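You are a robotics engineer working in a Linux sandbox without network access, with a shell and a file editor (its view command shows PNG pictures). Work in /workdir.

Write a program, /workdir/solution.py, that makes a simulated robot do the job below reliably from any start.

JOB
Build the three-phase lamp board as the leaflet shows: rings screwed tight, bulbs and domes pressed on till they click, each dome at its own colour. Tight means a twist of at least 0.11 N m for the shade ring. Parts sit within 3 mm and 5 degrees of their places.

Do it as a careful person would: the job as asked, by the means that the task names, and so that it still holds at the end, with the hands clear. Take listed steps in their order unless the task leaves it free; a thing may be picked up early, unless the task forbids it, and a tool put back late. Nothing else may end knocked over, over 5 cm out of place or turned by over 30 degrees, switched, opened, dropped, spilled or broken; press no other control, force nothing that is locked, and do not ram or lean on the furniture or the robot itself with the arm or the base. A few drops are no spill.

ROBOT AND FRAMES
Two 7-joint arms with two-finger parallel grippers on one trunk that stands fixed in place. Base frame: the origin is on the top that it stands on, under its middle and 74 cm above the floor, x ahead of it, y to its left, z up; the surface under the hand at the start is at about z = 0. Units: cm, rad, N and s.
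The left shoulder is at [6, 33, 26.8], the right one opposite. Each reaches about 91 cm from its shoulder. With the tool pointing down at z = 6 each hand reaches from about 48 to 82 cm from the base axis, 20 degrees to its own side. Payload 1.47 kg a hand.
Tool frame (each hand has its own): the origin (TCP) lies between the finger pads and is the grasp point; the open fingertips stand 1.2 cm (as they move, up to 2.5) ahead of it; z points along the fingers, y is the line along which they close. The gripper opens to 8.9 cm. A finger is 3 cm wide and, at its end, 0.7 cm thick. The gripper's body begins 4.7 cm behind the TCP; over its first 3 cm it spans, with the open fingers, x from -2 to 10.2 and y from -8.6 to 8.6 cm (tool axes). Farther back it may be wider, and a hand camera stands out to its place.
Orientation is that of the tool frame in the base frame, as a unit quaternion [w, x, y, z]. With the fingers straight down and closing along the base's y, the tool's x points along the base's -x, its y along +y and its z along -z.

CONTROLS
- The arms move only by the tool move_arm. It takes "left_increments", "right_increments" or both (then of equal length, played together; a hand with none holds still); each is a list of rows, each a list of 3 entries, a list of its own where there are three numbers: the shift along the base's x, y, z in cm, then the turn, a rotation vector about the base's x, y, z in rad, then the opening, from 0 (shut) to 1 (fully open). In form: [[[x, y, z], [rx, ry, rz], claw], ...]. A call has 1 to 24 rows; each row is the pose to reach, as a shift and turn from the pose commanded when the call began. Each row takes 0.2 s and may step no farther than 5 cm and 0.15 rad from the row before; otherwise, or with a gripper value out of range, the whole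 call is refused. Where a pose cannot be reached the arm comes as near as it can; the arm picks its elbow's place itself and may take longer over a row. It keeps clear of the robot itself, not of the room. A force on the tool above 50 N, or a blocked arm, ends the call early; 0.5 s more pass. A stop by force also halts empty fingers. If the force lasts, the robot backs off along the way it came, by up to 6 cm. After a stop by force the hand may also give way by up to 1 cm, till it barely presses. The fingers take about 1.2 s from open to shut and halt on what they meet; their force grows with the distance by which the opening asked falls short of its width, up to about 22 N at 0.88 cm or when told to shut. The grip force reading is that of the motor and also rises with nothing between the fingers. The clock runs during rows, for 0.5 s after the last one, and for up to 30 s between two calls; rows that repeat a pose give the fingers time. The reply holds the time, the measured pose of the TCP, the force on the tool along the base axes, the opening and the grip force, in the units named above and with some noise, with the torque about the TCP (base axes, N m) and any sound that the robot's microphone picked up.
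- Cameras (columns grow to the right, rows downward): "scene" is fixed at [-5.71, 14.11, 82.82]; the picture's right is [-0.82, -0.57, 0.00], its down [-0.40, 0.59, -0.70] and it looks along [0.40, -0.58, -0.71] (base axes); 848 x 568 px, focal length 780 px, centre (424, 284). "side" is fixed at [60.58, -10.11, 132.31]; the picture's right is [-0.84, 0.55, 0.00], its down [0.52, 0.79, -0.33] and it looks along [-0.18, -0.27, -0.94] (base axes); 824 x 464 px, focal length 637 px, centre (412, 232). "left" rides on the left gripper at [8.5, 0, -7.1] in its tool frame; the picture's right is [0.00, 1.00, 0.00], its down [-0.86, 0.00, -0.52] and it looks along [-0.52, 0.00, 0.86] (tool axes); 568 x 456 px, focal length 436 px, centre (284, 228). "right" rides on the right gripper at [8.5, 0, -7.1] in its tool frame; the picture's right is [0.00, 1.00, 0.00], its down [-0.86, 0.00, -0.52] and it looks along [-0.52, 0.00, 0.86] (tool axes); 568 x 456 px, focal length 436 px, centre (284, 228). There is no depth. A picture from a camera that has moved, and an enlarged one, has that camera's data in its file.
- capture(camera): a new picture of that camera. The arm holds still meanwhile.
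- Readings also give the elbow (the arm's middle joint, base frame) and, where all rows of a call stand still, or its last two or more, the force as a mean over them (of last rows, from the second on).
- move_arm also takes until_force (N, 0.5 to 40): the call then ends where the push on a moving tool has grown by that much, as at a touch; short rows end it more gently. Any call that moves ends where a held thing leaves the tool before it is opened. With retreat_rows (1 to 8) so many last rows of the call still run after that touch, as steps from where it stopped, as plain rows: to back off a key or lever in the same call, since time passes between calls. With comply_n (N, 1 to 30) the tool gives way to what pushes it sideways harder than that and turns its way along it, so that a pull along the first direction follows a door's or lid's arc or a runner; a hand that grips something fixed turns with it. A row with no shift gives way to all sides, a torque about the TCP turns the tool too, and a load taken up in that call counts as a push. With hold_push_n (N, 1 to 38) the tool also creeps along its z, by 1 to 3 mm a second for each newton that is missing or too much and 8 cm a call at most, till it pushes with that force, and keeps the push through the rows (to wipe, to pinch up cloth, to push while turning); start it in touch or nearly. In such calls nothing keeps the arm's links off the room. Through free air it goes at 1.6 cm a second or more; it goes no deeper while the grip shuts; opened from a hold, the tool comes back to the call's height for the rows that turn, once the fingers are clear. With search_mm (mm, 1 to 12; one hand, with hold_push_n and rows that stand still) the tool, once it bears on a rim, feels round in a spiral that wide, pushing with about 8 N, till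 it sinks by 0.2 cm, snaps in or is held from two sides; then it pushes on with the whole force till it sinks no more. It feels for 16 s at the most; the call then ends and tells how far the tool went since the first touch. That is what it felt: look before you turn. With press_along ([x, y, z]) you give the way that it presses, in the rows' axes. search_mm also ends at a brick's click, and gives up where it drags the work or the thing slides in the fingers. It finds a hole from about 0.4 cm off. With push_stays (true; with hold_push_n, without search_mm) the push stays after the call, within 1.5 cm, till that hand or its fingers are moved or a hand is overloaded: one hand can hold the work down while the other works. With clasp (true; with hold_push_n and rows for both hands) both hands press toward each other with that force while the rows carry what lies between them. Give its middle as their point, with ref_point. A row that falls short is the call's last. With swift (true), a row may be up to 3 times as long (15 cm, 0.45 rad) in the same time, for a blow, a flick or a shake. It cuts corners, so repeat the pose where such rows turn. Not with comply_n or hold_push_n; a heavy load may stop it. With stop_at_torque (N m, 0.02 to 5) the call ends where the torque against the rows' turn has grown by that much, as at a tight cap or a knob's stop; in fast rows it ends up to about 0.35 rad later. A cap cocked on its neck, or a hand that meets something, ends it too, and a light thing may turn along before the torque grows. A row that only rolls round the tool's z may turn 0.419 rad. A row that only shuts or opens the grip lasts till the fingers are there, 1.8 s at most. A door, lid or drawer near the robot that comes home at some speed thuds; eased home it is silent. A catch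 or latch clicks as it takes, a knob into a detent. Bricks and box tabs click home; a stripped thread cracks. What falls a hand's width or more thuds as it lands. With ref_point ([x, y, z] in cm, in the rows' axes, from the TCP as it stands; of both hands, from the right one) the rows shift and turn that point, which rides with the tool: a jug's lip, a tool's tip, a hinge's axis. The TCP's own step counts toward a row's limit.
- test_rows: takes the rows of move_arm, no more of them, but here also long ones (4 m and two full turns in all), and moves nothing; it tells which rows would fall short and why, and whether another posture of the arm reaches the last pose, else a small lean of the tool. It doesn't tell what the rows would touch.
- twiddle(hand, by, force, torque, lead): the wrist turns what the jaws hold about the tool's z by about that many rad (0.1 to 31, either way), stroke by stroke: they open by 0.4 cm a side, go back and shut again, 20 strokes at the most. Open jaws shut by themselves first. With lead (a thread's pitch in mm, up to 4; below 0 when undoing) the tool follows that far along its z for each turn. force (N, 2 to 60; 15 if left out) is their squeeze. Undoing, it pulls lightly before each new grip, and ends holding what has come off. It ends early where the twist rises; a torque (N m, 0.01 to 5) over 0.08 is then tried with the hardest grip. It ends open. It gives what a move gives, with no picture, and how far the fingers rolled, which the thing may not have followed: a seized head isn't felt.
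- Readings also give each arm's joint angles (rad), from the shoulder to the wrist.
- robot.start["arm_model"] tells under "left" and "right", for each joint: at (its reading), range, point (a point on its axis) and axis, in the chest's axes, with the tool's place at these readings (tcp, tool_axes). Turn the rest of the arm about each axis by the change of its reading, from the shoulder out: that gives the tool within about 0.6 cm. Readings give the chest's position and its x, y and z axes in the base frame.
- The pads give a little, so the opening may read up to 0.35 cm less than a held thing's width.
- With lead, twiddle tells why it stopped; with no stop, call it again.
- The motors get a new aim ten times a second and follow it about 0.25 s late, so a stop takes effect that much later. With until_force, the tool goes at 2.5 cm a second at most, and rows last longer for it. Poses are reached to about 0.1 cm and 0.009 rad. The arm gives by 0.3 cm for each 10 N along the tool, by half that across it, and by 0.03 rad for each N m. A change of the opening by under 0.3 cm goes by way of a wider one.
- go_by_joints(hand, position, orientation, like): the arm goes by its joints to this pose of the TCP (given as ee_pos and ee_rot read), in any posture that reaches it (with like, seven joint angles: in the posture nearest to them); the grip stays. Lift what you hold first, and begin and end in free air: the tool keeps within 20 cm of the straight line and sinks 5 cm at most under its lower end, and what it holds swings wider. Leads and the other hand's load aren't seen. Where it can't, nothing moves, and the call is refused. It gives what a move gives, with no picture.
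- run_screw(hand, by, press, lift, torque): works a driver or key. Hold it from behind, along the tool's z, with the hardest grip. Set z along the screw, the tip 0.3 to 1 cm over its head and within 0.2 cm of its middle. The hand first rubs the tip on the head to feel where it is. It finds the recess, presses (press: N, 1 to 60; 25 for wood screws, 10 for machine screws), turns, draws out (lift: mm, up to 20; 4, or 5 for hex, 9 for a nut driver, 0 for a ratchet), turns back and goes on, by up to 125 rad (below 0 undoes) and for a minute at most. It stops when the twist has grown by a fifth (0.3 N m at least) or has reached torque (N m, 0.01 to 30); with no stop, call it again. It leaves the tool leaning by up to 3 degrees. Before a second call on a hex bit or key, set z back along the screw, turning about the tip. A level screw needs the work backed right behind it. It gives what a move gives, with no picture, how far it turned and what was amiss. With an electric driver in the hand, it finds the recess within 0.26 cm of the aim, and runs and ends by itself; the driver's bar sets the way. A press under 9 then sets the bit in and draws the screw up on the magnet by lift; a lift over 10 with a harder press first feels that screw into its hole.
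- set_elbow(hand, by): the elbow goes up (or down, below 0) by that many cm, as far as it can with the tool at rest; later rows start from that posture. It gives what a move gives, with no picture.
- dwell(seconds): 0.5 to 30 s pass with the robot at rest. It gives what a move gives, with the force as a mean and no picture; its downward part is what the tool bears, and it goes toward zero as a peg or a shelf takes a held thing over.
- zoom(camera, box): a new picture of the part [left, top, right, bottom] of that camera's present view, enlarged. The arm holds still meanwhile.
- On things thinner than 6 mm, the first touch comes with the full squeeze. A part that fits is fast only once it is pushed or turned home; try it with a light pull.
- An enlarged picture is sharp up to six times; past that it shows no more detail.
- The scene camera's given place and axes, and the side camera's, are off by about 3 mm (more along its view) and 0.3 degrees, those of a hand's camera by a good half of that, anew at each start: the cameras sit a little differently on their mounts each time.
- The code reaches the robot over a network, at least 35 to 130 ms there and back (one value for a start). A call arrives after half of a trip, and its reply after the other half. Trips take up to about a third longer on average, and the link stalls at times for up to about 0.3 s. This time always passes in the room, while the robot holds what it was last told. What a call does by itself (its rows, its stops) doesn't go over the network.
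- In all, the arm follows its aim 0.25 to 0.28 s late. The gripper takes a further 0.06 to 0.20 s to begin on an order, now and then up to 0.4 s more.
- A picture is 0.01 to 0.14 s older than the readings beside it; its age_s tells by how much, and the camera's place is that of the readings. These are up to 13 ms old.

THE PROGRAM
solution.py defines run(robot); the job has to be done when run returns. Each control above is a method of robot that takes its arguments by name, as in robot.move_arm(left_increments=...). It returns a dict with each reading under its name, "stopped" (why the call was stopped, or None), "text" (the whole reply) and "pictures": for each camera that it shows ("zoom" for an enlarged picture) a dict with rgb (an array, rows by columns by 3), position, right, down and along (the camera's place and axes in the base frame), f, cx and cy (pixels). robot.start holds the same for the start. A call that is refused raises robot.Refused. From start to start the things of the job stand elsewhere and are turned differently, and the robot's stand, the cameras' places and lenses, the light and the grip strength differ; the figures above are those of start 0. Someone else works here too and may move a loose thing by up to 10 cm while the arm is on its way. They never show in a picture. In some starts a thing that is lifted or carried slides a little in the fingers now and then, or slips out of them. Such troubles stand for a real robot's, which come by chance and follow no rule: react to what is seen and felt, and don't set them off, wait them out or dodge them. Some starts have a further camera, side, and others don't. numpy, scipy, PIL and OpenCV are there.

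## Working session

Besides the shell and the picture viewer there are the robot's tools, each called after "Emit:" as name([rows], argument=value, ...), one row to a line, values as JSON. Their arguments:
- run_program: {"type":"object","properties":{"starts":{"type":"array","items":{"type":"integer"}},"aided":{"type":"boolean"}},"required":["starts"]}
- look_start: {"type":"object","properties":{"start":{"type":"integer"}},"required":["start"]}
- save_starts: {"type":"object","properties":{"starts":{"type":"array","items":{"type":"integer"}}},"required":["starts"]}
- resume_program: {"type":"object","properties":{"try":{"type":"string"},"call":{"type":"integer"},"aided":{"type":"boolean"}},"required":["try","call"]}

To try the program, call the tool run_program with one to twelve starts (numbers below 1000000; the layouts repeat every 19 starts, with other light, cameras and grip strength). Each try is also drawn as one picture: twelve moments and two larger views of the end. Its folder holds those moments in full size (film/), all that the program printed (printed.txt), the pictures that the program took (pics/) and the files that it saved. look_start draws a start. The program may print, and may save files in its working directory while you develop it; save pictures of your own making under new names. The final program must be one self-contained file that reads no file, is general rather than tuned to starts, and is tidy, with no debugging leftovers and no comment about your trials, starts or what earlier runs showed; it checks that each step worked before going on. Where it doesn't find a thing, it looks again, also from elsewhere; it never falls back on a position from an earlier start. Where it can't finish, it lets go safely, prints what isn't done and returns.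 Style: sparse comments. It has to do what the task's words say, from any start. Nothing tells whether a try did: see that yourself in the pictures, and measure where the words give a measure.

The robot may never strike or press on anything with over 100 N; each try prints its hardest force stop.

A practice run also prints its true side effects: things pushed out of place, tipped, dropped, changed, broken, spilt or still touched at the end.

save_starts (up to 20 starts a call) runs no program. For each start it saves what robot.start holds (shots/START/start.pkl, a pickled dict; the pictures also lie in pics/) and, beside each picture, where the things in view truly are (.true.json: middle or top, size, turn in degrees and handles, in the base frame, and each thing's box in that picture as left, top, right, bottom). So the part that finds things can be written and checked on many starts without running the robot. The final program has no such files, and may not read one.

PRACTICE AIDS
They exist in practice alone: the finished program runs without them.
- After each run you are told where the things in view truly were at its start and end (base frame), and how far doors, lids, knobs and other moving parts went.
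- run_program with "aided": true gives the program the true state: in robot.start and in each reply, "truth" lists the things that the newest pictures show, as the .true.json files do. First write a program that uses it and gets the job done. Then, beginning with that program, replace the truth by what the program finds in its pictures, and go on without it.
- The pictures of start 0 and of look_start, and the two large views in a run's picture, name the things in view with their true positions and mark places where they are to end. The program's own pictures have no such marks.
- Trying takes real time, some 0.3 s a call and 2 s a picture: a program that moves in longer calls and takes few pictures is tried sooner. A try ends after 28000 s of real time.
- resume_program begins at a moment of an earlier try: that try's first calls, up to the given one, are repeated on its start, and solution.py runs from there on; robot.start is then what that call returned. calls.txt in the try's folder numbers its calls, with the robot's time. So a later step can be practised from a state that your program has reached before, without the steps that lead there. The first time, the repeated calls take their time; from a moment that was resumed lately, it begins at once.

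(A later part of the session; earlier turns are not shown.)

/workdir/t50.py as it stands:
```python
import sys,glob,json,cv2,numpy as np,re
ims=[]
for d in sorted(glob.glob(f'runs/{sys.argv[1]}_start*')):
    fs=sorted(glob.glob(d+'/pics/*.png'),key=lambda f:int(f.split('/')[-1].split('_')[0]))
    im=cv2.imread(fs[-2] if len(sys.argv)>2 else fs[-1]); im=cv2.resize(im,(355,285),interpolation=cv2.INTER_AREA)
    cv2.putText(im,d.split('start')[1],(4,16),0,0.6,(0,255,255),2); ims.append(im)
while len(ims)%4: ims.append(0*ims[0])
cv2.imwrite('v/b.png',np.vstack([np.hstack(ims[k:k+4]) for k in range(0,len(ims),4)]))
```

View /workdir/v/b.png

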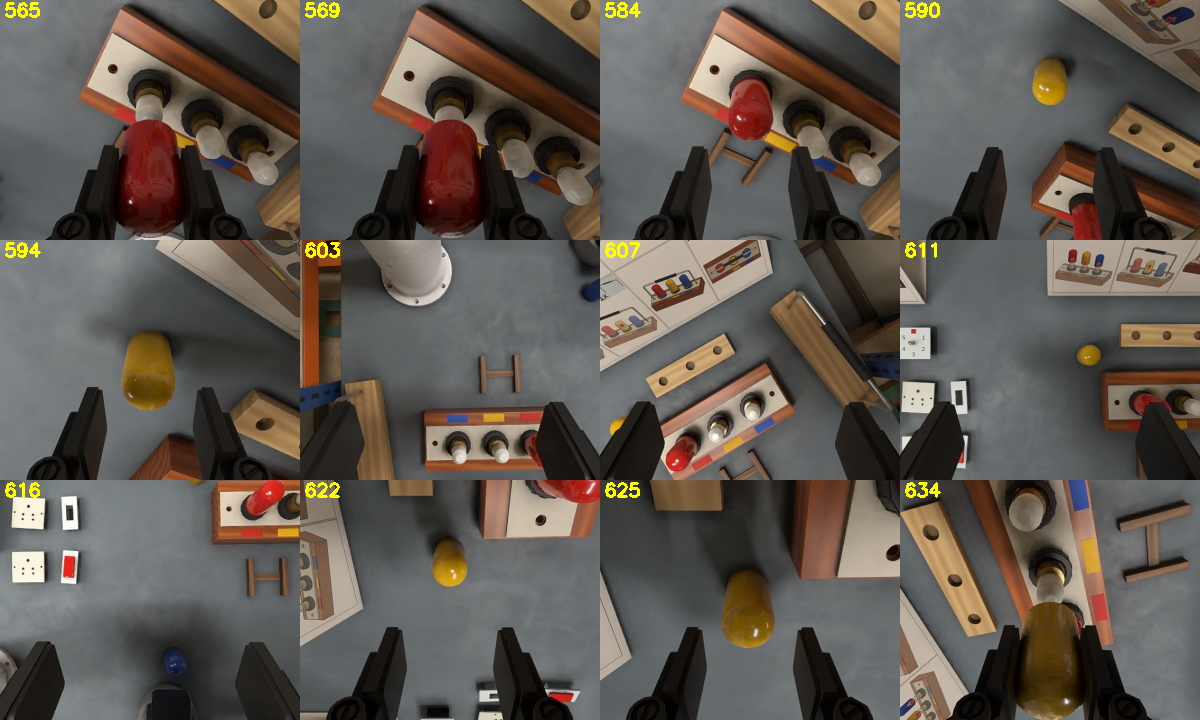

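Emit:
run_program(starts=[222,223,224,225,226,227,228,229,230,231,232,233])

```text
start 222: the program ran to its end; ended at 871 s after 608 calls; force stops 0; side effects: none; picture: runs/042_start222/film.png
truly, at the start (base frame, cm): lamp board middle [31.7, -14.3, 3.5], turned -98.0 degrees; front plate middle [15.1, -16.0, 1.4], turned -125.0 degrees; guard bow middle [28.9, -33.7, 6.6], turned 6.0 degrees; shade ring middle [11.1, 2.6, 0.6], turned -28.0 degrees; push-in bulb middle [42.6, 0.2, 2.3], turned 100.0 degrees; red lamp dome middle [27.1, 10.0, 2.9], turned 92.0 degrees; shade ring middle [25.2, 4.0, 0.6], turned 94.0 degrees; push-in bulb middle [45.0, -12.4, 2.3], turned 5.0 degrees; yellow lamp dome middle [40.4, 11.2, 2.9], turned 13.0 degrees; shade ring middle [34.6, 2.9, 0.6], turned -17.0 degrees; push-in bulb middle [42.4, -25.2, 2.3], turned 83.0 degrees; blue lamp dome middle [10.7, 9.7, 2.9], turned 49.0 degrees; lamp board leaflet middle [57.9, -14.2, 13.3], turned -90.0 degrees; bulb block middle [41.5, -14.5, 0.7], turned -90.0 degrees; guard stand middle [28.8, -33.7, 1.8], turned 6.0 degrees; fuse holder middle [30.5, 22.0, 0.9], turned -87.0 degrees
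truly, at the end (base frame, cm): lamp board middle [32.0, -14.9, 3.5], turned -97.0 degrees; front plate middle [31.9, -14.9, 4.2], turned -97.0 degrees; guard bow middle [32.0, -14.9, 7.7], turned 83.0 degrees; shade ring middle [31.3, -20.9, 5.0], turned 40.0 degrees; push-in bulb middle [32.7, -9.0, 8.0], turned 81.0 degrees; red lamp dome middle [32.7, -9.0, 8.6], turned 94.0 degrees; shade ring middle [32.0, -14.9, 5.0], turned 89.0 degrees; push-in bulb middle [32.0, -14.9, 8.0], turned -4.0 degrees; yellow lamp dome middle [32.0, -14.9, 8.6], turned -9.0 degrees; shade ring middle [32.7, -9.0, 5.0], turned -36.0 degrees; push-in bulb middle [31.3, -20.9, 8.0], turned 76.0 degrees; blue lamp dome middle [31.3, -20.9, 8.6], turned 63.0 degrees; stock carton middle [5.0, -62.0, 44.0], turned -180.0 degrees
The lamp board is built.

start 223: the program ran to its end; ended at 875 s after 619 calls; force stops 0; side effects: none; picture: runs/042_start223/film.png
truly, at the start (base frame, cm): lamp board middle [29.9, -12.3, 3.5], turned -85.0 degrees; front plate middle [14.5, -15.4, 1.4], turned -104.0 degrees; guard bow middle [28.9, -34.3, 6.6], turned -14.0 degrees; shade ring middle [19.2, 6.3, 0.6], turned 45.0 degrees; push-in bulb middle [41.5, -9.0, 2.7], turned -90.0 degrees; red lamp dome middle [35.2, 7.7, 2.9], turned -119.0 degrees; shade ring middle [28.3, 6.3, 0.6], turned 93.0 degrees; push-in bulb middle [45.2, -20.0, 2.3], turned 174.0 degrees; yellow lamp dome middle [43.8, 11.3, 2.9], turned -130.0 degrees; shade ring middle [43.8, -1.0, 0.6], turned 115.0 degrees; push-in bulb middle [44.3, -26.7, 2.3], turned -55.0 degrees; blue lamp dome middle [23.9, 15.7, 2.9], turned 23.0 degrees; lamp board leaflet middle [58.4, -14.5, 13.3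], turned -91.0 degrees; bulb block middle [41.5, -14.5, 0.7], turned -90.0 degrees; fan regulator middle [40.0, 29.3, 2.0], turned -90.0 degrees; fuse holder middle [30.5, 22.0, 0.9], turned -87.0 degrees
truly, at the end (base frame, cm): lamp board middle [30.0, -13.2, 3.5], turned -85.0 degrees; front plate middle [30.0, -13.2, 4.2], turned -85.0 degrees; guard bow middle [30.1, -13.1, 7.7], turned -85.0 degrees; shade ring middle [30.6, -19.1, 5.0], turned 21.0 degrees; push-in bulb middle [29.5, -7.2, 8.0], turned -100.0 degrees; red lamp dome middle [29.5, -7.2, 8.6], turned -129.0 degrees; shade ring middle [29.5, -7.2, 5.0], turned 70.0 degrees; push-in bulb middle [30.0, -13.2, 8.0], turned 166.0 degrees; yellow lamp dome middle [30.0, -13.2, 8.6], turned -96.0 degrees; shade ring middle [30.0, -13.2, 5.0], turned 78.0 degrees; push-in bulb middle [30.6, -19.1, 8.0], turned -170.0 degrees; blue lamp dome middle [30.6, -19.1, 8.6], turned 13.0 degrees
The lamp board is built.

start 224: the program ran to its end; ended at 865 s after 575 calls; force stops 0; side effects: none; picture: runs/042_start224/film.png
truly, at the start (base frame, cm): lamp board middle [34.7, -30.6, 3.5], turned -90.0 degrees; front plate middle [19.4, -31.3, 1.4], turned -78.0 degrees; guard bow middle [24.6, -49.1, 6.6], turned -2.0 degrees; shade ring middle [7.0, -17.3, 0.6], turned 92.0 degrees; push-in bulb middle [43.3, -15.1, 2.3], turned 67.0 degrees; red lamp dome middle [35.1, -1.8, 2.9], turned -125.0 degrees; shade ring middle [23.5, -9.8, 0.6], turned -86.0 degrees; push-in bulb middle [48.1, -35.1, 2.7], turned -92.0 degrees; yellow lamp dome middle [44.2, 2.0, 2.9], turned -81.0 degrees; shade ring middle [36.5, -12.3, 0.6], turned 71.0 degrees; push-in bulb middle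 [42.8, -40.5, 2.3], turned 58.0 degrees; blue lamp dome middle [26.4, 0.7, 2.9], turned 99.0 degrees; fuse holder middle [35.5, 7.0, 0.9], turned -87.0 degrees; fan regulator middle [45.0, 14.3, 2.0], turned -90.0 degrees; clip-in socket middle [35.5, 14.3, 0.8], turned -93.0 degrees; lamp board leaflet middle [62.0, -26.0, 13.3], turned -91.0 degrees
truly, at the end (base frame, cm): lamp board middle [34.9, -31.1, 3.5], turned -90.0 degrees; front plate middle [34.9, -31.1, 4.2], turned -90.0 degrees; guard bow middle [34.8, -31.1, 7.7], turned 90.0 degrees; shade ring middle [34.9, -37.1, 5.0], turned 51.0 degrees; push-in bulb middle [34.9, -25.1, 8.0], turned 52.0 degrees; red lamp dome middle [34.9, -25.1, 8.6], turned -170.0 degrees; shade ring middle [34.9, -31.1, 5.0], turned -173.0 degrees; push-in bulb middle [34.9, -37.1, 8.0], turned -92.0 degrees; yellow lamp dome middle [34.9, -31.1, 8.6], turned -171.0 degrees; shade ring middle [34.9, -25.1, 5.0], turned 43.0 degrees; push-in bulb middle [34.9, -31.1, 8.0], turned 73.0 degrees; blue lamp dome middle [34.9, -37.1, 8.6], turned 10.0 degrees
truly, parts that move: 6 A stock carton lid turns from 0 (shut) to 170 (open) degrees: -0 at the start, -0 to -0 on the way, -0 at the end
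The lamp board is built.

start 225: the program ran to its end; ended at 878 s after 613 calls; force stops 0; side effects: none; picture: runs/042_start225/film.png
truly, at the start (base frame, cm): lamp board middle [30.3, -12.1, 3.5], turned -92.0 degrees; front plate middle [19.8, -12.8, 1.4], turned -90.0 degrees; guard bow middle [28.0, -31.9, 6.6], turned -11.0 degrees; shade ring middle [4.7, -10.9, 0.6], turned -120.0 degrees; push-in bulb middle [40.7, -3.1, 2.3], turned 15.0 degrees; red lamp dome middle [31.1, 14.9, 2.9], turned -175.0 degrees; shade ring middle [28.0, 4.7, 0.6], turned -29.0 degrees; push-in bulb middle [40.1, -15.7, 2.7], turned -83.0 degrees; yellow lamp dome middle [38.5, 13.9, 2.9], turned 28.0 degrees; shade ring middle [39.8, 2.9, 0.6], turned 159.0 degrees; push-in bulb middle [40.8, -21.2, 2.7], turned -83.0 degrees; blue lamp dome middle [9.0, 8.9, 2.9], turned -144.0 degrees; lamp board leaflet middle [56.3, -6.9, 13.3], turned -88.0 degrees; guard stand middle [28.0, -31.9, 1.8], turned -11.0 degrees; bulb block middle [40.1, -15.7, 0.7], turned -83.0 degrees; fuse holder middle [30.5, 22.0, 0.9], turned -87.0 degrees
truly, at the end (base frame, cm): lamp board middle [30.4, -12.5, 3.5], turned -92.0 degrees; front plate middle [30.4, -12.5, 4.2], turned -93.0 degrees; guard bow middle [30.4, -12.6, 7.7], turned -92.0 degrees; shade ring middle [30.2, -18.5, 5.0], turned -59.0 degrees; push-in bulb middle [30.7, -6.5, 8.0], turned -2.0 degrees; red lamp dome middle [30.7, -6.5, 8.6], turned 167.0 degrees; shade ring middle [30.7, -6.5, 5.0], turned -43.0 degrees; push-in bulb middle [30.4, -12.5, 8.0], turned -86.0 degrees; yellow lamp dome middle [30.4, -12.5, 8.6], turned -4.0 degrees; shade ring middle [30.4, -12.5, 5.0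], turned 130.0 degrees; push-in bulb middle [30.2, -18.5, 8.0], turned -86.0 degrees; blue lamp dome middle [30.2, -18.5, 8.6], turned 109.0 degrees; stock carton middle [5.0, -62.0, 44.0], turned -180.0 degrees
The lamp board is built.

start 226: the program ran to its end; ended at 1027 s after 707 calls; force stops 0; side effects: none; picture: runs/042_start226/film.png
truly, at the start (base frame, cm): lamp board middle [34.7, -21.6, 3.5], turned -89.0 degrees; front plate middle [23.2, -22.5, 1.4], turned -92.0 degrees; guard bow middle [29.7, -40.8, 6.6], turned 5.0 degrees; shade ring middle [16.6, -3.3, 0.6], turned 106.0 degrees; push-in bulb middle [37.0, -6.2, 2.3], turned 178.0 degrees; red lamp dome middle [33.1, 4.8, 2.9], turned -97.0 degrees; shade ring middle [31.2, -1.9, 0.6], turned 57.0 degrees; push-in bulb middle [42.2, -7.0, 2.3], turned 101.0 degrees; yellow lamp dome middle [51.2, 7.1, 2.9], turned 74.0 degrees; shade ring middle [39.3, 2.6, 0.6], turned -161.0 degrees; push-in bulb middle [47.0, -32.4, 2.3], turned 53.0 degrees; blue lamp dome middle [23.6, -4.0, 2.9], turned 56.0 degrees; fuse holder middle [35.5, 17.0, 0.9], turned -87.0 degrees; guard stand middle [29.7, -40.8, 1.8], turned 5.0 degrees; neon indicator middle [26.0, 17.0, 1.1], turned -94.0 degrees; bulb block middle [46.5, -19.5, 0.7], turned -90.0 degrees
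truly, at the end (base frame, cm): lamp board middle [35.1, -22.2, 3.5], turned -90.0 degrees; front plate middle [35.2, -22.3, 4.2], turned -90.0 degrees; guard bow middle [35.1, -22.2, 7.7], turned 90.0 degrees; shade ring middle [35.1, -28.2, 5.0], turned 91.0 degrees; push-in bulb middle [35.2, -16.2, 8.0], turned 164.0 degrees; red lamp dome middle [35.2, -16.2, 8.6], turned -127.0 degrees; shade ring middle [35.2, -16.2, 5.0], turned 30.0 degrees; push-in bulb middle [35.1, -28.2, 8.0], turned 57.0 degrees; yellow lamp dome middle [35.1, -22.2, 8.6], turned -2.0 degrees; shade ring middle [35.1, -22.2, 5.0], turned 172.0 degrees; blue lamp dome middle [35.1, -28.2, 8.6], turned 11.0 degrees; 6 A stock carton lid middle [10.0, -66.3, 47.2], turned to -0.0 degrees (shut 0.0, open 170.0); stock carton middle [10.0, -67.0, 44.0], turned -180.0 degrees
truly, parts that move: 6 A stock carton lid turns from 0 (shut) to 170 (open) degrees: -0 at the start, -0 to -0 on the way, -0 at the end
Trouble: the legs of the bow miss their holes
The lamp board is built.

start 227: the program ran to its end; ended at 838 s after 598 calls; force stops 0; side effects: none; picture: runs/042_start227/film.png
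truly, at the start (base frame, cm): lamp board middle [36.8, -19.6, 3.5], turned -95.0 degrees; front plate middle [20.4, -18.9, 1.4], turned -101.0 degrees; guard bow middle [30.1, -38.0, 6.6], turned -9.0 degrees; shade ring middle [21.8, 6.1, 0.6], turned -146.0 degrees; push-in bulb middle [40.1, -3.2, 2.3], turned 106.0 degrees; red lamp dome middle [36.1, 4.5, 2.9], turned 146.0 degrees; shade ring middle [28.8, 0.3, 0.6], turned -74.0 degrees; push-in bulb middle [48.5, -22.0, 2.7], turned -88.0 degrees; yellow lamp dome middle [47.7, 2.8, 2.9], turned -176.0 degrees; shade ring middle [48.9, -7.4, 0.6], turned -79.0 degrees; push-in bulb middle [48.6, -27.5, 2.7], turned -88.0 degrees; blue lamp dome middle [13.2, 8.6, 2.9], turned -64.0 degrees; fuse holder middle [35.5, 17.0, 0.9], turned -87.0 degrees; fan regulator middle [45.0, 24.3, 2.0], turned -90.0 degrees; clip-in socket middle [35.5, 24.3, 0.8], turned -93.0 degrees; neon indicator middle [26.0, 17.0, 1.1], turned -94.0 degrees
truly, at the end (base frame, cm): lamp board middle [37.0, -19.6, 3.5], turned -95.0 degrees; front plate middle [37.0, -19.6, 4.2], turned -95.0 degrees; guard bow middle [37.1, -19.6, 7.7], turned -95.0 degrees; shade ring middle [36.4, -25.6, 5.0], turned 164.0 degrees; push-in bulb middle [37.6, -13.6, 8.0], turned 101.0 degrees; red lamp dome middle [37.6, -13.6, 8.6], turned 126.0 degrees; shade ring middle [37.0, -19.6, 5.0], turned -94.0 degrees; yellow lamp dome middle [37.0, -19.6, 8.6], turned 163.0 degrees; shade ring middle [37.6, -13.6, 5.0], turned -96.0 degrees; push-in bulb middle [36.4, -25.6, 8.0], turned -80.0 degrees; blue lamp dome middle [36.4, -25.6, 8.6], turned 170.0 degrees
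The lamp board is built.

start 228: the program ran to its end; ended at 866 s after 623 calls; force stops 0; side effects: none; picture: runs/042_start228/film.png
truly, at the start (base frame, cm): lamp board middle [37.2, -51.3, 3.5], turned -86.0 degrees; front plate middle [19.2, -50.3, 1.4], turned -57.0 degrees; guard bow middle [29.4, -69.2, 6.6], turned 9.0 degrees; shade ring middle [19.1, -33.3, 0.6], turned -42.0 degrees; push-in bulb middle [47.8, -39.8, 2.3], turned -165.0 degrees; red lamp dome middle [42.0, -26.4, 2.9], turned 138.0 degrees; shade ring middle [31.6, -34.4, 0.6], turned -69.0 degrees; push-in bulb middle [49.5, -48.5, 2.3], turned -38.0 degrees; yellow lamp dome middle [48.0, -20.8, 2.9], turned 88.0 degrees; shade ring middle [48.7, -34.0, 0.6], turned 84.0 degrees; push-in bulb middle [46.5, -55.0, 2.7], turned -90.0 degrees; blue lamp dome middle [30.8, -26.3, 2.9], turned -155.0 degrees; fan regulator middle [45.0, -5.7, 2.0], turned -90.0 degrees; fuse holder middle [35.5, -13.0, 0.9], turned -87.0 degrees; bulb block middle [46.5, -49.5, 0.7], turned -90.0 degrees; lamp board leaflet middle [63.4, -49.5, 13.3], turned -90.0 degrees
truly, at the end (base frame, cm): lamp board middle [37.2, -51.2, 3.5], turned -86.0 degrees; front plate middle [37.2, -51.3, 4.2], turned 94.0 degrees; guard bow middle [37.2, -51.2, 7.7], turned 94.0 degrees; shade ring middle [37.6, -57.2, 5.0], turned 176.0 degrees; push-in bulb middle [36.8, -45.2, 8.0], turned -176.0 degrees; red lamp dome middle [36.8, -45.2, 8.6], turned 113.0 degrees; shade ring middle [36.8, -45.2, 5.0], turned -106.0 degrees; push-in bulb middle [37.6, -57.2, 8.0], turned -64.0 degrees; yellow lamp dome middle [37.2, -51.2, 8.6], turned 62.0 degrees; shade ring middle [37.2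, -51.2, 5.0], turned 46.0 degrees; push-in bulb middle [37.2, -51.2, 8.0], turned -86.0 degrees; blue lamp dome middle [37.6, -57.2, 8.6], turned 164.0 degrees
The lamp board is built.

start 229: the program ran to its end; ended at 1073 s after 731 calls; force stops 0; side effects: none; picture: runs/042_start229/film.png
truly, at the start (base frame, cm): lamp board middle [30.1, -17.3, 3.5], turned -92.0 degrees; front plate middle [15.4, -16.6, 1.4], turned -102.0 degrees; guard bow middle [29.1, -34.7, 6.6], turned -1.0 degrees; shade ring middle [17.5, 0.8, 0.6], turned 20.0 degrees; push-in bulb middle [38.6, -12.2, 2.3], turned 81.0 degrees; red lamp dome middle [41.4, 16.5, 2.9], turned -79.0 degrees; shade ring middle [31.8, 6.5, 0.6], turned -27.0 degrees; push-in bulb middle [45.6, -16.0, 2.3], turned 150.0 degrees; yellow lamp dome middle [44.0, 10.4, 2.9], turned 69.0 degrees; shade ring middle [39.7, -1.2, 0.6], turned 74.0 degrees; push-in bulb middle [43.6, -25.8, 2.3], turned -126.0 degrees; blue lamp dome middle [16.2, 11.8, 2.9], turned 14.0 degrees; guard stand middle [29.1, -34.7, 1.8], turned -1.0 degrees; lamp board leaflet middle [58.4, -14.5, 13.3], turned -90.0 degrees; bulb block middle [41.5, -14.5, 0.7], turned -90.0 degrees; fuse holder middle [30.5, 22.0, 0.9], turned -87.0 degrees
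truly, at the end (base frame, cm): lamp board middle [29.9, -17.5, 3.5], turned -91.0 degrees; front plate middle [29.9, -17.5, 4.2], turned -91.0 degrees; guard bow middle [29.9, -17.5, 7.7], turned 89.0 degrees; shade ring middle [29.9, -17.5, 5.0], turned 4.0 degrees; push-in bulb middle [30.0, -11.5, 8.0], turned 78.0 degrees; red lamp dome middle [30.0, -11.5, 8.6], turned -107.0 degrees; shade ring middle [29.8, -23.5, 5.0], turned -55.0 degrees; push-in bulb middle [29.9, -17.5, 8.0], turned 134.0 degrees; yellow lamp dome middle [29.9, -17.5, 8.6], turned 39.0 degrees; shade ring middle [30.0, -11.5, 5.0], turned 47.0 degrees; push-in bulb middle [29.8, -23.5, 8.0], turned -126.0 degrees; blue lamp dome middle [29.8, -23.5, 8.6], turned -46.0 degrees; 6 A stock carton lid middle [5.0, -61.3, 47.2], turned to -0.0 degrees (shut 0.0, open 170.0); stock carton middle [5.0, -62.0, 44.0], turned -180.0 degrees
truly, parts that move: 6 A stock carton lid turns from 0 (shut) to 170 (open) degrees: -0 at the start, -0 to -0 on the way, -0 at the end
The lamp board is built.

start 230: the program ran to its end; ended at 874 s after 616 calls; force stops 0; side effects: none; picture: runs/042_start230/film.png
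truly, at the start (base frame, cm): lamp board middle [35.6, -19.0, 3.5], turned -92.0 degrees; front plate middle [19.2, -20.0, 1.4], turned -94.0 degrees; guard bow middle [38.7, -38.4, 6.6], turned -15.0 degrees; shade ring middle [10.7, -4.8, 0.6], turned -112.0 degrees; push-in bulb middle [45.3, -11.8, 2.3], turned -51.0 degrees; red lamp dome middle [29.0, -2.1, 2.9], turned -112.0 degrees; shade ring middle [26.6, -10.5, 0.6], turned -91.0 degrees; push-in bulb middle [45.2, -20.7, 2.7], turned -85.0 degrees; yellow lamp dome middle [43.5, 6.8, 2.9], turned -89.0 degrees; shade ring middle [38.5, -3.1, 0.6], turned -118.0 degrees; push-in bulb middle [50.5, -26.6, 2.3], turned 155.0 degrees; blue lamp dome middle [34.5, 6.1, 2.9], turned -28.0 degrees; guard stand middle [38.7, -38.4, 1.8], turned -15.0 degrees; bulb block middle [45.2, -20.7, 0.7], turned -85.0 degrees; lamp board leaflet middle [63.4, -19.5, 13.3], turned -90.0 degrees; fuse holder middle [35.5, 17.0, 0.9], turned -87.0 degrees
truly, at the end (base frame, cm): lamp board middle [36.0, -19.1, 3.5], turned -92.0 degrees; front plate middle [36.0, -19.1, 4.2], turned -92.0 degrees; guard bow middle [36.1, -19.1, 7.7], turned -92.0 degrees; shade ring middle [35.8, -25.1, 5.0], turned -38.0 degrees; push-in bulb middle [36.2, -13.1, 8.0], turned -53.0 degrees; red lamp dome middle [36.2, -13.1, 8.6], turned -130.0 degrees; shade ring middle [36.2, -13.1, 5.0], turned -88.0 degrees; push-in bulb middle [36.0, -19.1, 8.0], turned -87.0 degrees; yellow lamp dome middle [36.0, -19.1, 8.6], turned -106.0 degrees; shade ring middle [36.0, -19.1, 5.0], turned -147.0 degrees; push-in bulb middle [35.8, -25.1, 8.0], turned 168.0 degrees; blue lamp dome middle [35.8, -25.1, 8.6], turned -89.0 degrees; 6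 A stock carton lid middle [10.0, -66.3, 47.2], turned to -0.0 degrees (shut 0.0, open 170.0); stock carton middle [10.0, -67.0, 44.0], turned -180.0 degrees
truly, parts that move: 6 A stock carton lid turns from 0 (shut) to 170 (open) degrees: -0 at the start, -0 to -0 on the way, -0 at the end
The lamp board is built.

start 231: the program ran to its end; ended at 954 s after 684 calls; force stops 0; side effects: none; picture: runs/042_start231/film.png
truly, at the start (base frame, cm): lamp board middle [35.1, -22.0, 3.5], turned -94.0 degrees; front plate middle [19.7, -18.5, 1.4], turned -87.0 degrees; guard bow middle [34.2, -40.5, 6.6], turned -10.0 degrees; shade ring middle [12.5, -7.6, 0.6], turned -9.0 degrees; push-in bulb middle [50.7, -12.7, 2.3], turned -117.0 degrees; red lamp dome middle [40.2, 8.6, 2.9], turned 128.0 degrees; shade ring middle [28.1, -1.8, 0.6], turned 53.0 degrees; push-in bulb middle [50.5, -18.1, 2.3], turned -95.0 degrees; yellow lamp dome middle [55.0, 8.1, 2.9], turned -153.0 degrees; shade ring middle [46.1, 1.2, 0.6], turned -117.0 degrees; push-in bulb middle [43.2, -22.2, 2.3], turned 180.0 degrees; blue lamp dome middle [22.3, 5.1, 2.9], turned -99.0 degrees; fuse holder middle [35.5, 17.0, 0.9], turned -87.0 degrees; guard stand middle [34.2, -40.5, 1.8], turned -10.0 degrees; neon indicator middle [26.0, 17.0, 1.1], turned -94.0 degrees; fan regulator middle [45.0, 24.3, 2.0], turned -90.0 degrees
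truly, at the end (base frame, cm): lamp board middle [35.7, -22.7, 3.5], turned -97.0 degrees; front plate middle [35.8, -22.8, 4.2], turned -97.0 degrees; guard bow middle [35.6, -22.7, 7.7], turned -97.0 degrees; shade ring middle [35.0, -28.7, 5.0], turned -14.0 degrees; push-in bulb middle [35.0, -28.7, 8.0], turned -139.0 degrees; red lamp dome middle [36.4, -16.8, 8.6], turned 103.0 degrees; shade ring middle [36.4, -16.8, 5.0], turned 33.0 degrees; push-in bulb middle [35.7, -22.7, 8.0], turned -101.0 degrees; yellow lamp dome middle [35.7, -22.7, 8.6], turned -129.0 degrees; shade ring middle [35.7, -22.7, 5.0], turned -152.0 degrees; push-in bulb middle [36.4, -16.8, 8.0], turned 175.0 degrees; blue lamp dome middle [35.0, -28.7, 8.6], turned -140.0 degrees; 6 A stock carton lid middle [10.0, -66.3, 47.2], turned to -0.0 degrees (shut 0.0, open 170.0); stock carton middle [10.0, -67.0, 44.0], turned -180.0 degrees
truly, parts that move: 6 A stock carton lid turns from 0 (shut) to 170 (open) degrees: -0 at the start, -0 to -0 on the way, -0 at the end
The lamp board is built.

start 232: the program ran to its end; ended at 907 s after 634 calls; force stops 0; side effects: none; picture: runs/042_start232/film.png
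truly, at the start (base frame, cm): lamp board middle [35.9, -29.0, 3.5], turned -82.0 degrees; front plate middle [19.2, -29.7, 1.4], turned -91.0 degrees; guard bow middle [24.0, -48.3, 6.6], turned -13.0 degrees; shade ring middle [14.9, -12.0, 0.6], turned 102.0 degrees; push-in bulb middle [50.9, -23.2, 2.3], turned -18.0 degrees; red lamp dome middle [34.7, -3.3, 2.9], turned 178.0 degrees; shade ring middle [38.9, -11.2, 0.6], turned -113.0 degrees; push-in bulb middle [50.6, -31.6, 2.3], turned 140.0 degrees; yellow lamp dome middle [48.7, -4.2, 2.9], turned 128.0 degrees; shade ring middle [46.8, -13.0, 0.6], turned -156.0 degrees; push-in bulb middle [45.6, -46.8, 2.3], turned 62.0 degrees; blue lamp dome middle [27.6, -8.8, 2.9], turned 159.0 degrees; fuse holder middle [35.5, 7.0, 0.9], turned -87.0 degrees; fan regulator middle [45.0, 14.3, 2.0], turned -90.0 degrees; clip-in socket middle [35.5, 14.3, 0.8], turned -93.0 degrees; neon indicator middle [26.0, 7.0, 1.1], turned -94.0 degrees
truly, at the end (base frame, cm): lamp board middle [35.6, -28.8, 3.5], turned -83.0 degrees; front plate middle [35.6, -28.8, 4.2], turned -83.0 degrees; guard bow middle [35.8, -28.8, 7.7], turned -83.0 degrees; shade ring middle [36.4, -34.8, 5.0], turned -22.0 degrees; push-in bulb middle [34.8, -22.9, 8.0], turned -12.0 degrees; red lamp dome middle [34.8, -22.9, 8.6], turned 155.0 degrees; shade ring middle [34.8, -22.9, 5.0], turned -148.0 degrees; push-in bulb middle [35.6, -28.8, 8.0], turned 147.0 degrees; yellow lamp dome middle [35.6, -28.8, 8.6], turned 106.0 degrees; shade ring middle [35.6, -28.8, 5.0], turned 138.0 degrees; push-in bulb middle [36.4, -34.8, 8.0], turned 69.0 degrees; blue lamp dome middle [36.4, -34.8, 8.6], turned 62.0 degrees
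truly, parts that move: 6 A stock carton lid turns from 0 (shut) to 170 (open) degrees: -0 at the start, -0 to -0 on the way, -0 at the end
The lamp board is built.

start 233: the program ran to its end; ended at 863 s after 607 calls; force stops 0; side effects: none; picture: runs/042_start233/film.png
truly, at the start (base frame, cm): lamp board middle [34.4, -16.3, 3.5], turned -93.0 degrees; front plate middle [21.1, -12.5, 1.4], turned -87.0 degrees; guard bow middle [33.6, -36.6, 6.6], turned 1.0 degrees; shade ring middle [22.8, 5.6, 0.6], turned -119.0 degrees; push-in bulb middle [46.2, -4.8, 2.3], turned 34.0 degrees; red lamp dome middle [43.1, 12.7, 2.9], turned 86.0 degrees; shade ring middle [33.7, 1.1, 0.6], turned -11.0 degrees; push-in bulb middle [45.1, -19.0, 2.7], turned -97.0 degrees; yellow lamp dome middle [53.1, 17.3, 2.9], turned -92.0 degrees; shade ring middle [47.0, 2.2, 0.6], turned 135.0 degrees; push-in bulb middle [44.5, -24.5, 2.7], turned -97.0 degrees; blue lamp dome middle [31.6, 11.9, 2.9], turned -77.0 degrees; guard stand middle [33.6, -36.6, 1.8], turned 1.0 degrees; bulb block middle [45.1, -19.0, 0.7], turned -97.0 degrees; lamp board leaflet middle [63.4, -14.5, 13.3], turned -90.0 degrees; fuse holder middle [35.5, 22.0, 0.9], turned -87.0 degrees
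truly, at the end (base frame, cm): lamp board middle [34.0, -16.4, 3.5], turned -95.0 degrees; front plate middle [34.0, -16.4, 4.2], turned -94.0 degrees; guard bow middle [34.0, -16.4, 7.7], turned 86.0 degrees; shade ring middle [33.5, -22.4, 5.0], turned -134.0 degrees; push-in bulb middle [34.5, -10.4, 8.0], turned 13.0 degrees; red lamp dome middle [34.5, -10.4, 8.6], turned 51.0 degrees; shade ring middle [34.5, -10.4, 5.0], turned -25.0 degrees; push-in bulb middle [34.0, -16.4, 8.0], turned -102.0 degrees; yellow lamp dome middle [34.0, -16.4, 8.6], turned -127.0 degrees; shade ring middle [34.0, -16.4, 5.0], turned 105.0 degrees; push-in bulb middle [33.5, -22.4, 8.0], turned -101.0 degrees; blue lamp dome middle [33.5, -22.4, 8.6], turned -104.0 degrees; 6 A stock carton left flap middle [16.7, -62.7, 47.0], turned to -0.0 degrees (shut 0.0, open 175.0); 6 A stock carton lid middle [10.0, -61.3, 47.2], turned to -0.0 degrees (shut 0.0, open 170.0); stock carton middle [10.0, -62.0, 44.0], turned -180.0 degrees
truly, parts that move: 6 A stock carton left flap turns from 0 (shut) to 175 (open) degrees: -0 at the start, -0 to -0 on the way, -0 at the end; 6 A stock carton lid turns from 0 (shut) to 170 (open) degrees: -0 at the start, -0 to -0 on the way, -0 at the end
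The lamp board is built.
```

```bash
cd /workdir && cmp solution.py solution_041.py && cmp solution.py runs/042_start233/solution.py && echo same; cat > t51.py <<'EOF'
import sys,glob,cv2,numpy as np
ims=[]
for s,picks in ((226,None),(227,None)):
    fs=sorted(glob.glob(f'runs/042_start{s}/film/*.png')); print(s,[f.split('/')[-1] for f in fs[-4:]])
    ps=sorted(glob.glob(f'runs/042_start{s}/pics/*.png'),key=lambda f:int(f.split('/')[-1].split('_')[0]))
    print([p.split('/')[-1][:-4] for p in ps[-30:]])
EOF
python3 t51.py; python3 t50.py 042 side
```

```text
same
226 ['08_660s.png', '09_775s.png', '10_905s.png', '11_1027s.png']
['514_right', '520_right', '524_right', '532_right', '538_right', '553_right', '560_right', '563_right', '574_right', '578_right', '591_right', '597_right', '600_right', '610_right', '615_right', '628_right', '634_right', '637_right', '647_right', '651_right', '657_left', '684_left', '703_right', '706_right', '711_left', '725_left', '740_right', '746_left', '754_left', '762_right']
227 ['08_470s.png', '09_649s.png', '10_723s.png', '11_838s.png']
['442_right', '445_right', '458_right', '463_right', '466_right', '474_right', '477_right', '491_right', '497_right', '501_right', '509_right', '513_right', '526_right', '532_right', '535_right', '544_right', '547_right', '565_right', '571_right', '574_right', '583_right', '586_right', '599_right', '605_right', '608_right', '617_right', '620_right', '627_left', '630_left', '648_right']
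```

View /workdir/v/b.png

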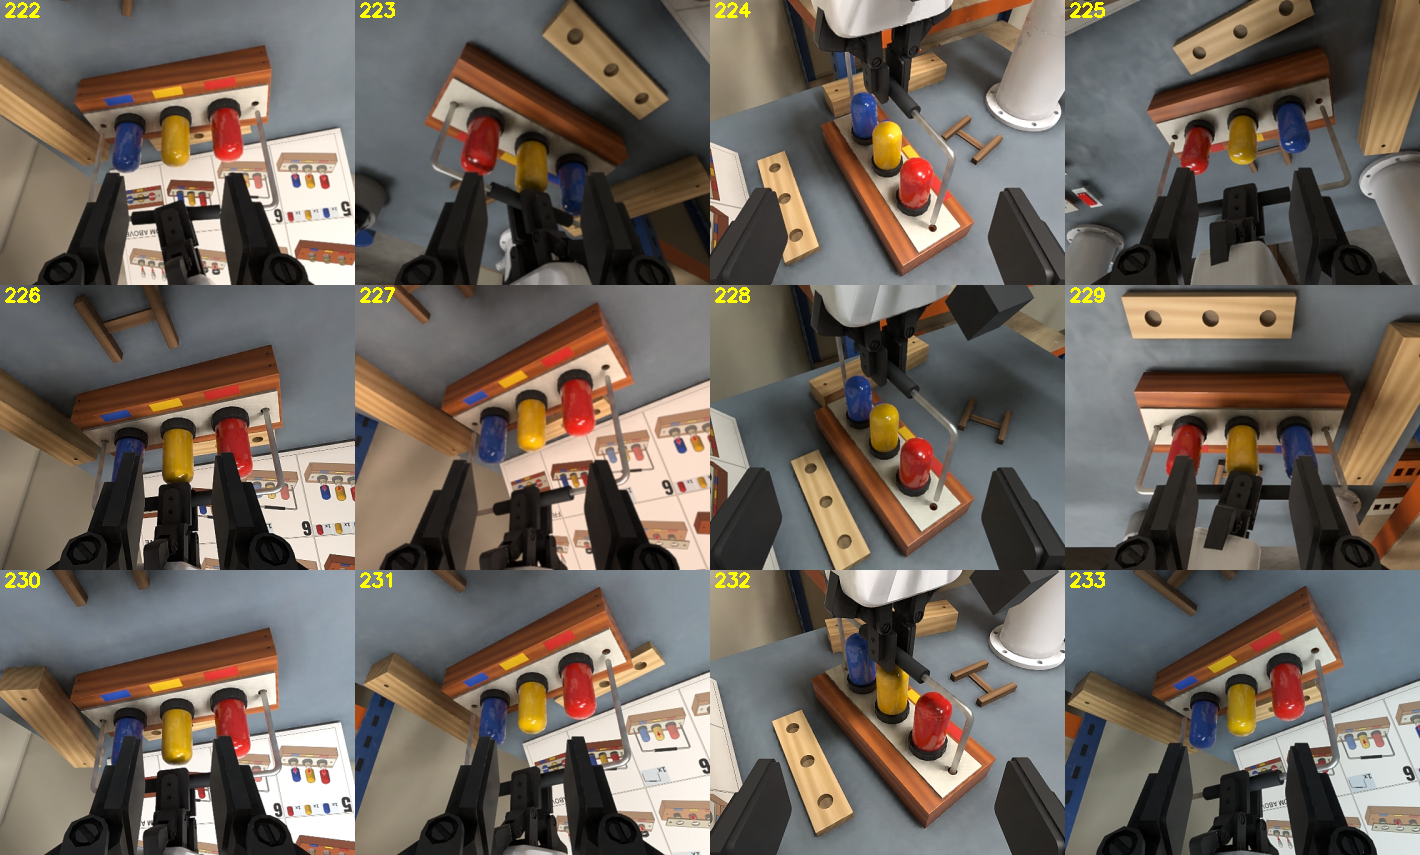

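```bash
cd /workdir && python3 - <<'EOF'
import cv2,numpy as np
ims=[]
for s,n in ((226,'553_right'),(226,'657_left'),(226,'684_left'),(226,'762_right'),(227,'526_right'),(227,'648_right'),(226,'711_left'),(226,'725_left')):
    im=cv2.resize(cv2.imread(f'runs/042_start{s}/pics/{n}.png'),(355,285),interpolation=cv2.INTER_AREA); cv2.putText(im,f'{s} {n}',(4,16),0,0.6,(0,255,255),2); ims.append(im)
cv2.imwrite('v/b.png',np.vstack([np.hstack(ims[k:k+4]) for k in range(0,len(ims),4)]))
EOF
for d in runs/03[2-5]_start*; do s=${d##*start}; if [ -f $d/log.txt ]; then b=$(grep -m1 "calibrated right" $d/log.txt | sed 's/.*| err.*yaw //; s/ tilt.*//'); p=$(grep -m1 -E "check .*plate" $d/log.txt | sed 's/.*| err.*yaw //; s/ tilt.*//'); echo "$s $((s%19)) $b $p"; fi; done | awk '{d=($3-$4); if(d<0)d=-d; n++; if(d>90&&d<270) print "flipped start",$1,"layout",$2} END{print n,"runs"}'
```

```text
flipped start 19 layout 0
flipped start 114 layout 0
36 runs
```

View /workdir/v/b.png

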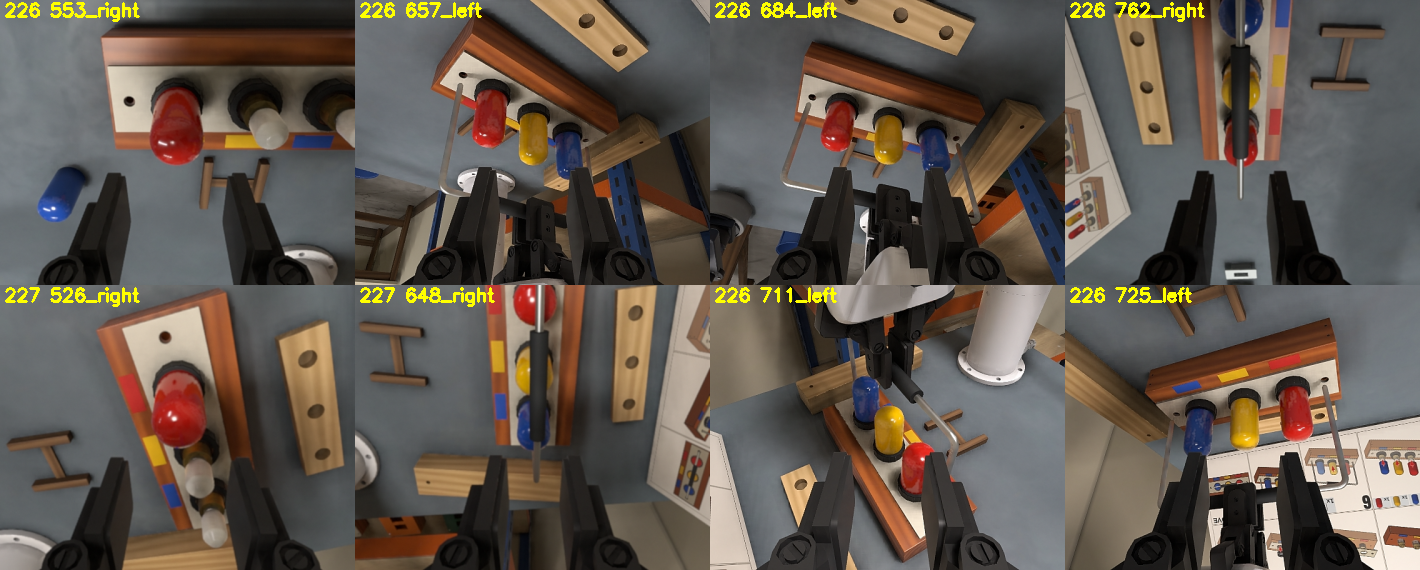

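```bash
cd /workdir && grep -n -E "open\(|pickle|truth|imwrite|imread|DEV|#D|TODO|start[0-9]|print\(" solution.py; head -14 solution.py; echo; ls -d runs/* | sed 's#runs/##' | awk -F_ '{a[$1]=a[$1]" "substr($2,6)} END{for(k in a) print k":"a[k]}' | sort | while IFS=: read r ss; do s=$(echo $ss | cut -d' ' -f1); d=runs/${r}_start$s; echo "$r [$ss ] lines=$(wc -l < $d/solution.py) truth=$(grep -c truth $d/solution.py) calls=$(wc -l < $d/calls.txt 2>/dev/null)"; done | grep "truth=0"; grep -h -E "Trouble|Not done" runs/04[12]_*/printed.txt | sort | uniq -c
```

```text
2121:                print('Trouble:', trouble)
2143:            print(f'Not done: {step.__name__} the {kind} at {place:+.0f} cm along the board')
2145:            print('The lamp board is built.')
"""Builds the three-phase lamp board: plate, shade rings, bulbs, domes, guard bow.

Lengths are in cm. A thing's frame has its origin in the middle of its underside,
x along its length and z up.
"""
from dataclasses import dataclass, field

import cv2
import numpy as np
from scipy import ndimage
from scipy.sparse.csgraph import dijkstra
from scipy.spatial import ConvexHull
from scipy.spatial.transform import Rotation


033 [ 0 ] lines=16 truth=0 calls=22
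037 [ 200 201 202 203 ] lines=1932 truth=0 calls=963
041 [ 210 211 212 213 214 215 216 217 218 219 220 221 ] lines=2149 truth=0 calls=689
042 [ 222 223 224 225 226 227 228 229 230 231 232 233 ] lines=2149 truth=0 calls=608
      1 Trouble: stopped in row 6 (right hand): the held thing left the tool; the commanded pose is now the measured one
      1 Trouble: the fingers did not close on the dome
      1 Trouble: the legs of the bow miss their holesbash: runs/003_start16/solution.py: No such file or directory
grep: runs/003_start16/solution.py: No such file or directory
bash: runs/003_start16/calls.txt: No such file or directory
```

```bash
cd /workdir && cat runs/033_start0/solution.py | head -16; for d in runs/00[0-9]_start* runs/01[0-2]_start*; do [ -f $d/solution.py ] && echo "$d lines=$(wc -l < $d/solution.py) calls=$(wc -l < $d/calls.txt)"; done | awk -F'[_ ]' '!seen[$1]++' ; cat runs/037_start200/printed.txt | cut -c1-120
```

```text
import numpy as np
def run(robot):
    s=robot.start
    print({k:np.round(s['pictures']['right'][k],3).tolist() for k in ('position','right','down','along')}, s['right_ee_pos'], s['right_ee_rot'])
    for p in ([35,-40,30],[30,-25,22],[38,-35,20]):
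        r=robot.go_by_joints(hand='right',position=p,orientation=[0,0,1,0])
        print('go',r['time'],r['right_ee_pos'])
        for k in range(2):
            c=robot.capture(camera='right'); print(' cap',c.get('time'),c.get('right_ee_pos'),np.round(np.array(c['pictures']['right']['position'])+[8.5,0,-7.1],2))
        for k in range(2):
            r=robot.dwell(seconds=0.5); print(' dwell',r['time'],r['right_ee_pos'])
        c=robot.capture(camera='right'); print(' cap',c.get('time'),c.get('right_ee_pos'),np.round(np.array(c['pictures']['right']['position'])+[8.5,0,-7.1],2))
    print([k for k in c], c['text'])
    r=robot.move_arm(right_increments=[[[0,0,-1],[0,0,0],1],[[0,0,-2],[0,0,0],1]]); print('move',r['time'],r['right_ee_pos'],list(r['pictures']))
    for k in range(3):
        r=robot.dwell(seconds=0.5); print(' dwell',r['time'],r['right_ee_pos'])
runs/002_start0 lines=25 calls=10
runs/004_start3 lines=115 calls=57
runs/005_start3 lines=159 calls=58
runs/006_start3 lines=175 calls=38
runs/007_start3 lines=180 calls=51
runs/008_start3 lines=175 calls=56
runs/009_start3 lines=180 calls=107
runs/010_start3 lines=174 calls=136
runs/011_start3 lines=178 calls=157
runs/012_start3 lines=173 calls=107
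Trouble: stopped (right hand): the held thing left the tool; the commanded pose is now the measured one
Trouble: the next bow is not in sight
Trouble: the next bow is not in sight
Trouble: the next bow is not in sight
Trouble: the next bow is not in sight
Trouble: the next bow is not in sight
Trouble: the next bow is not in sight
Trouble: the next bow is not in sight
Not done: fit the bow at +0 cm along the board
```

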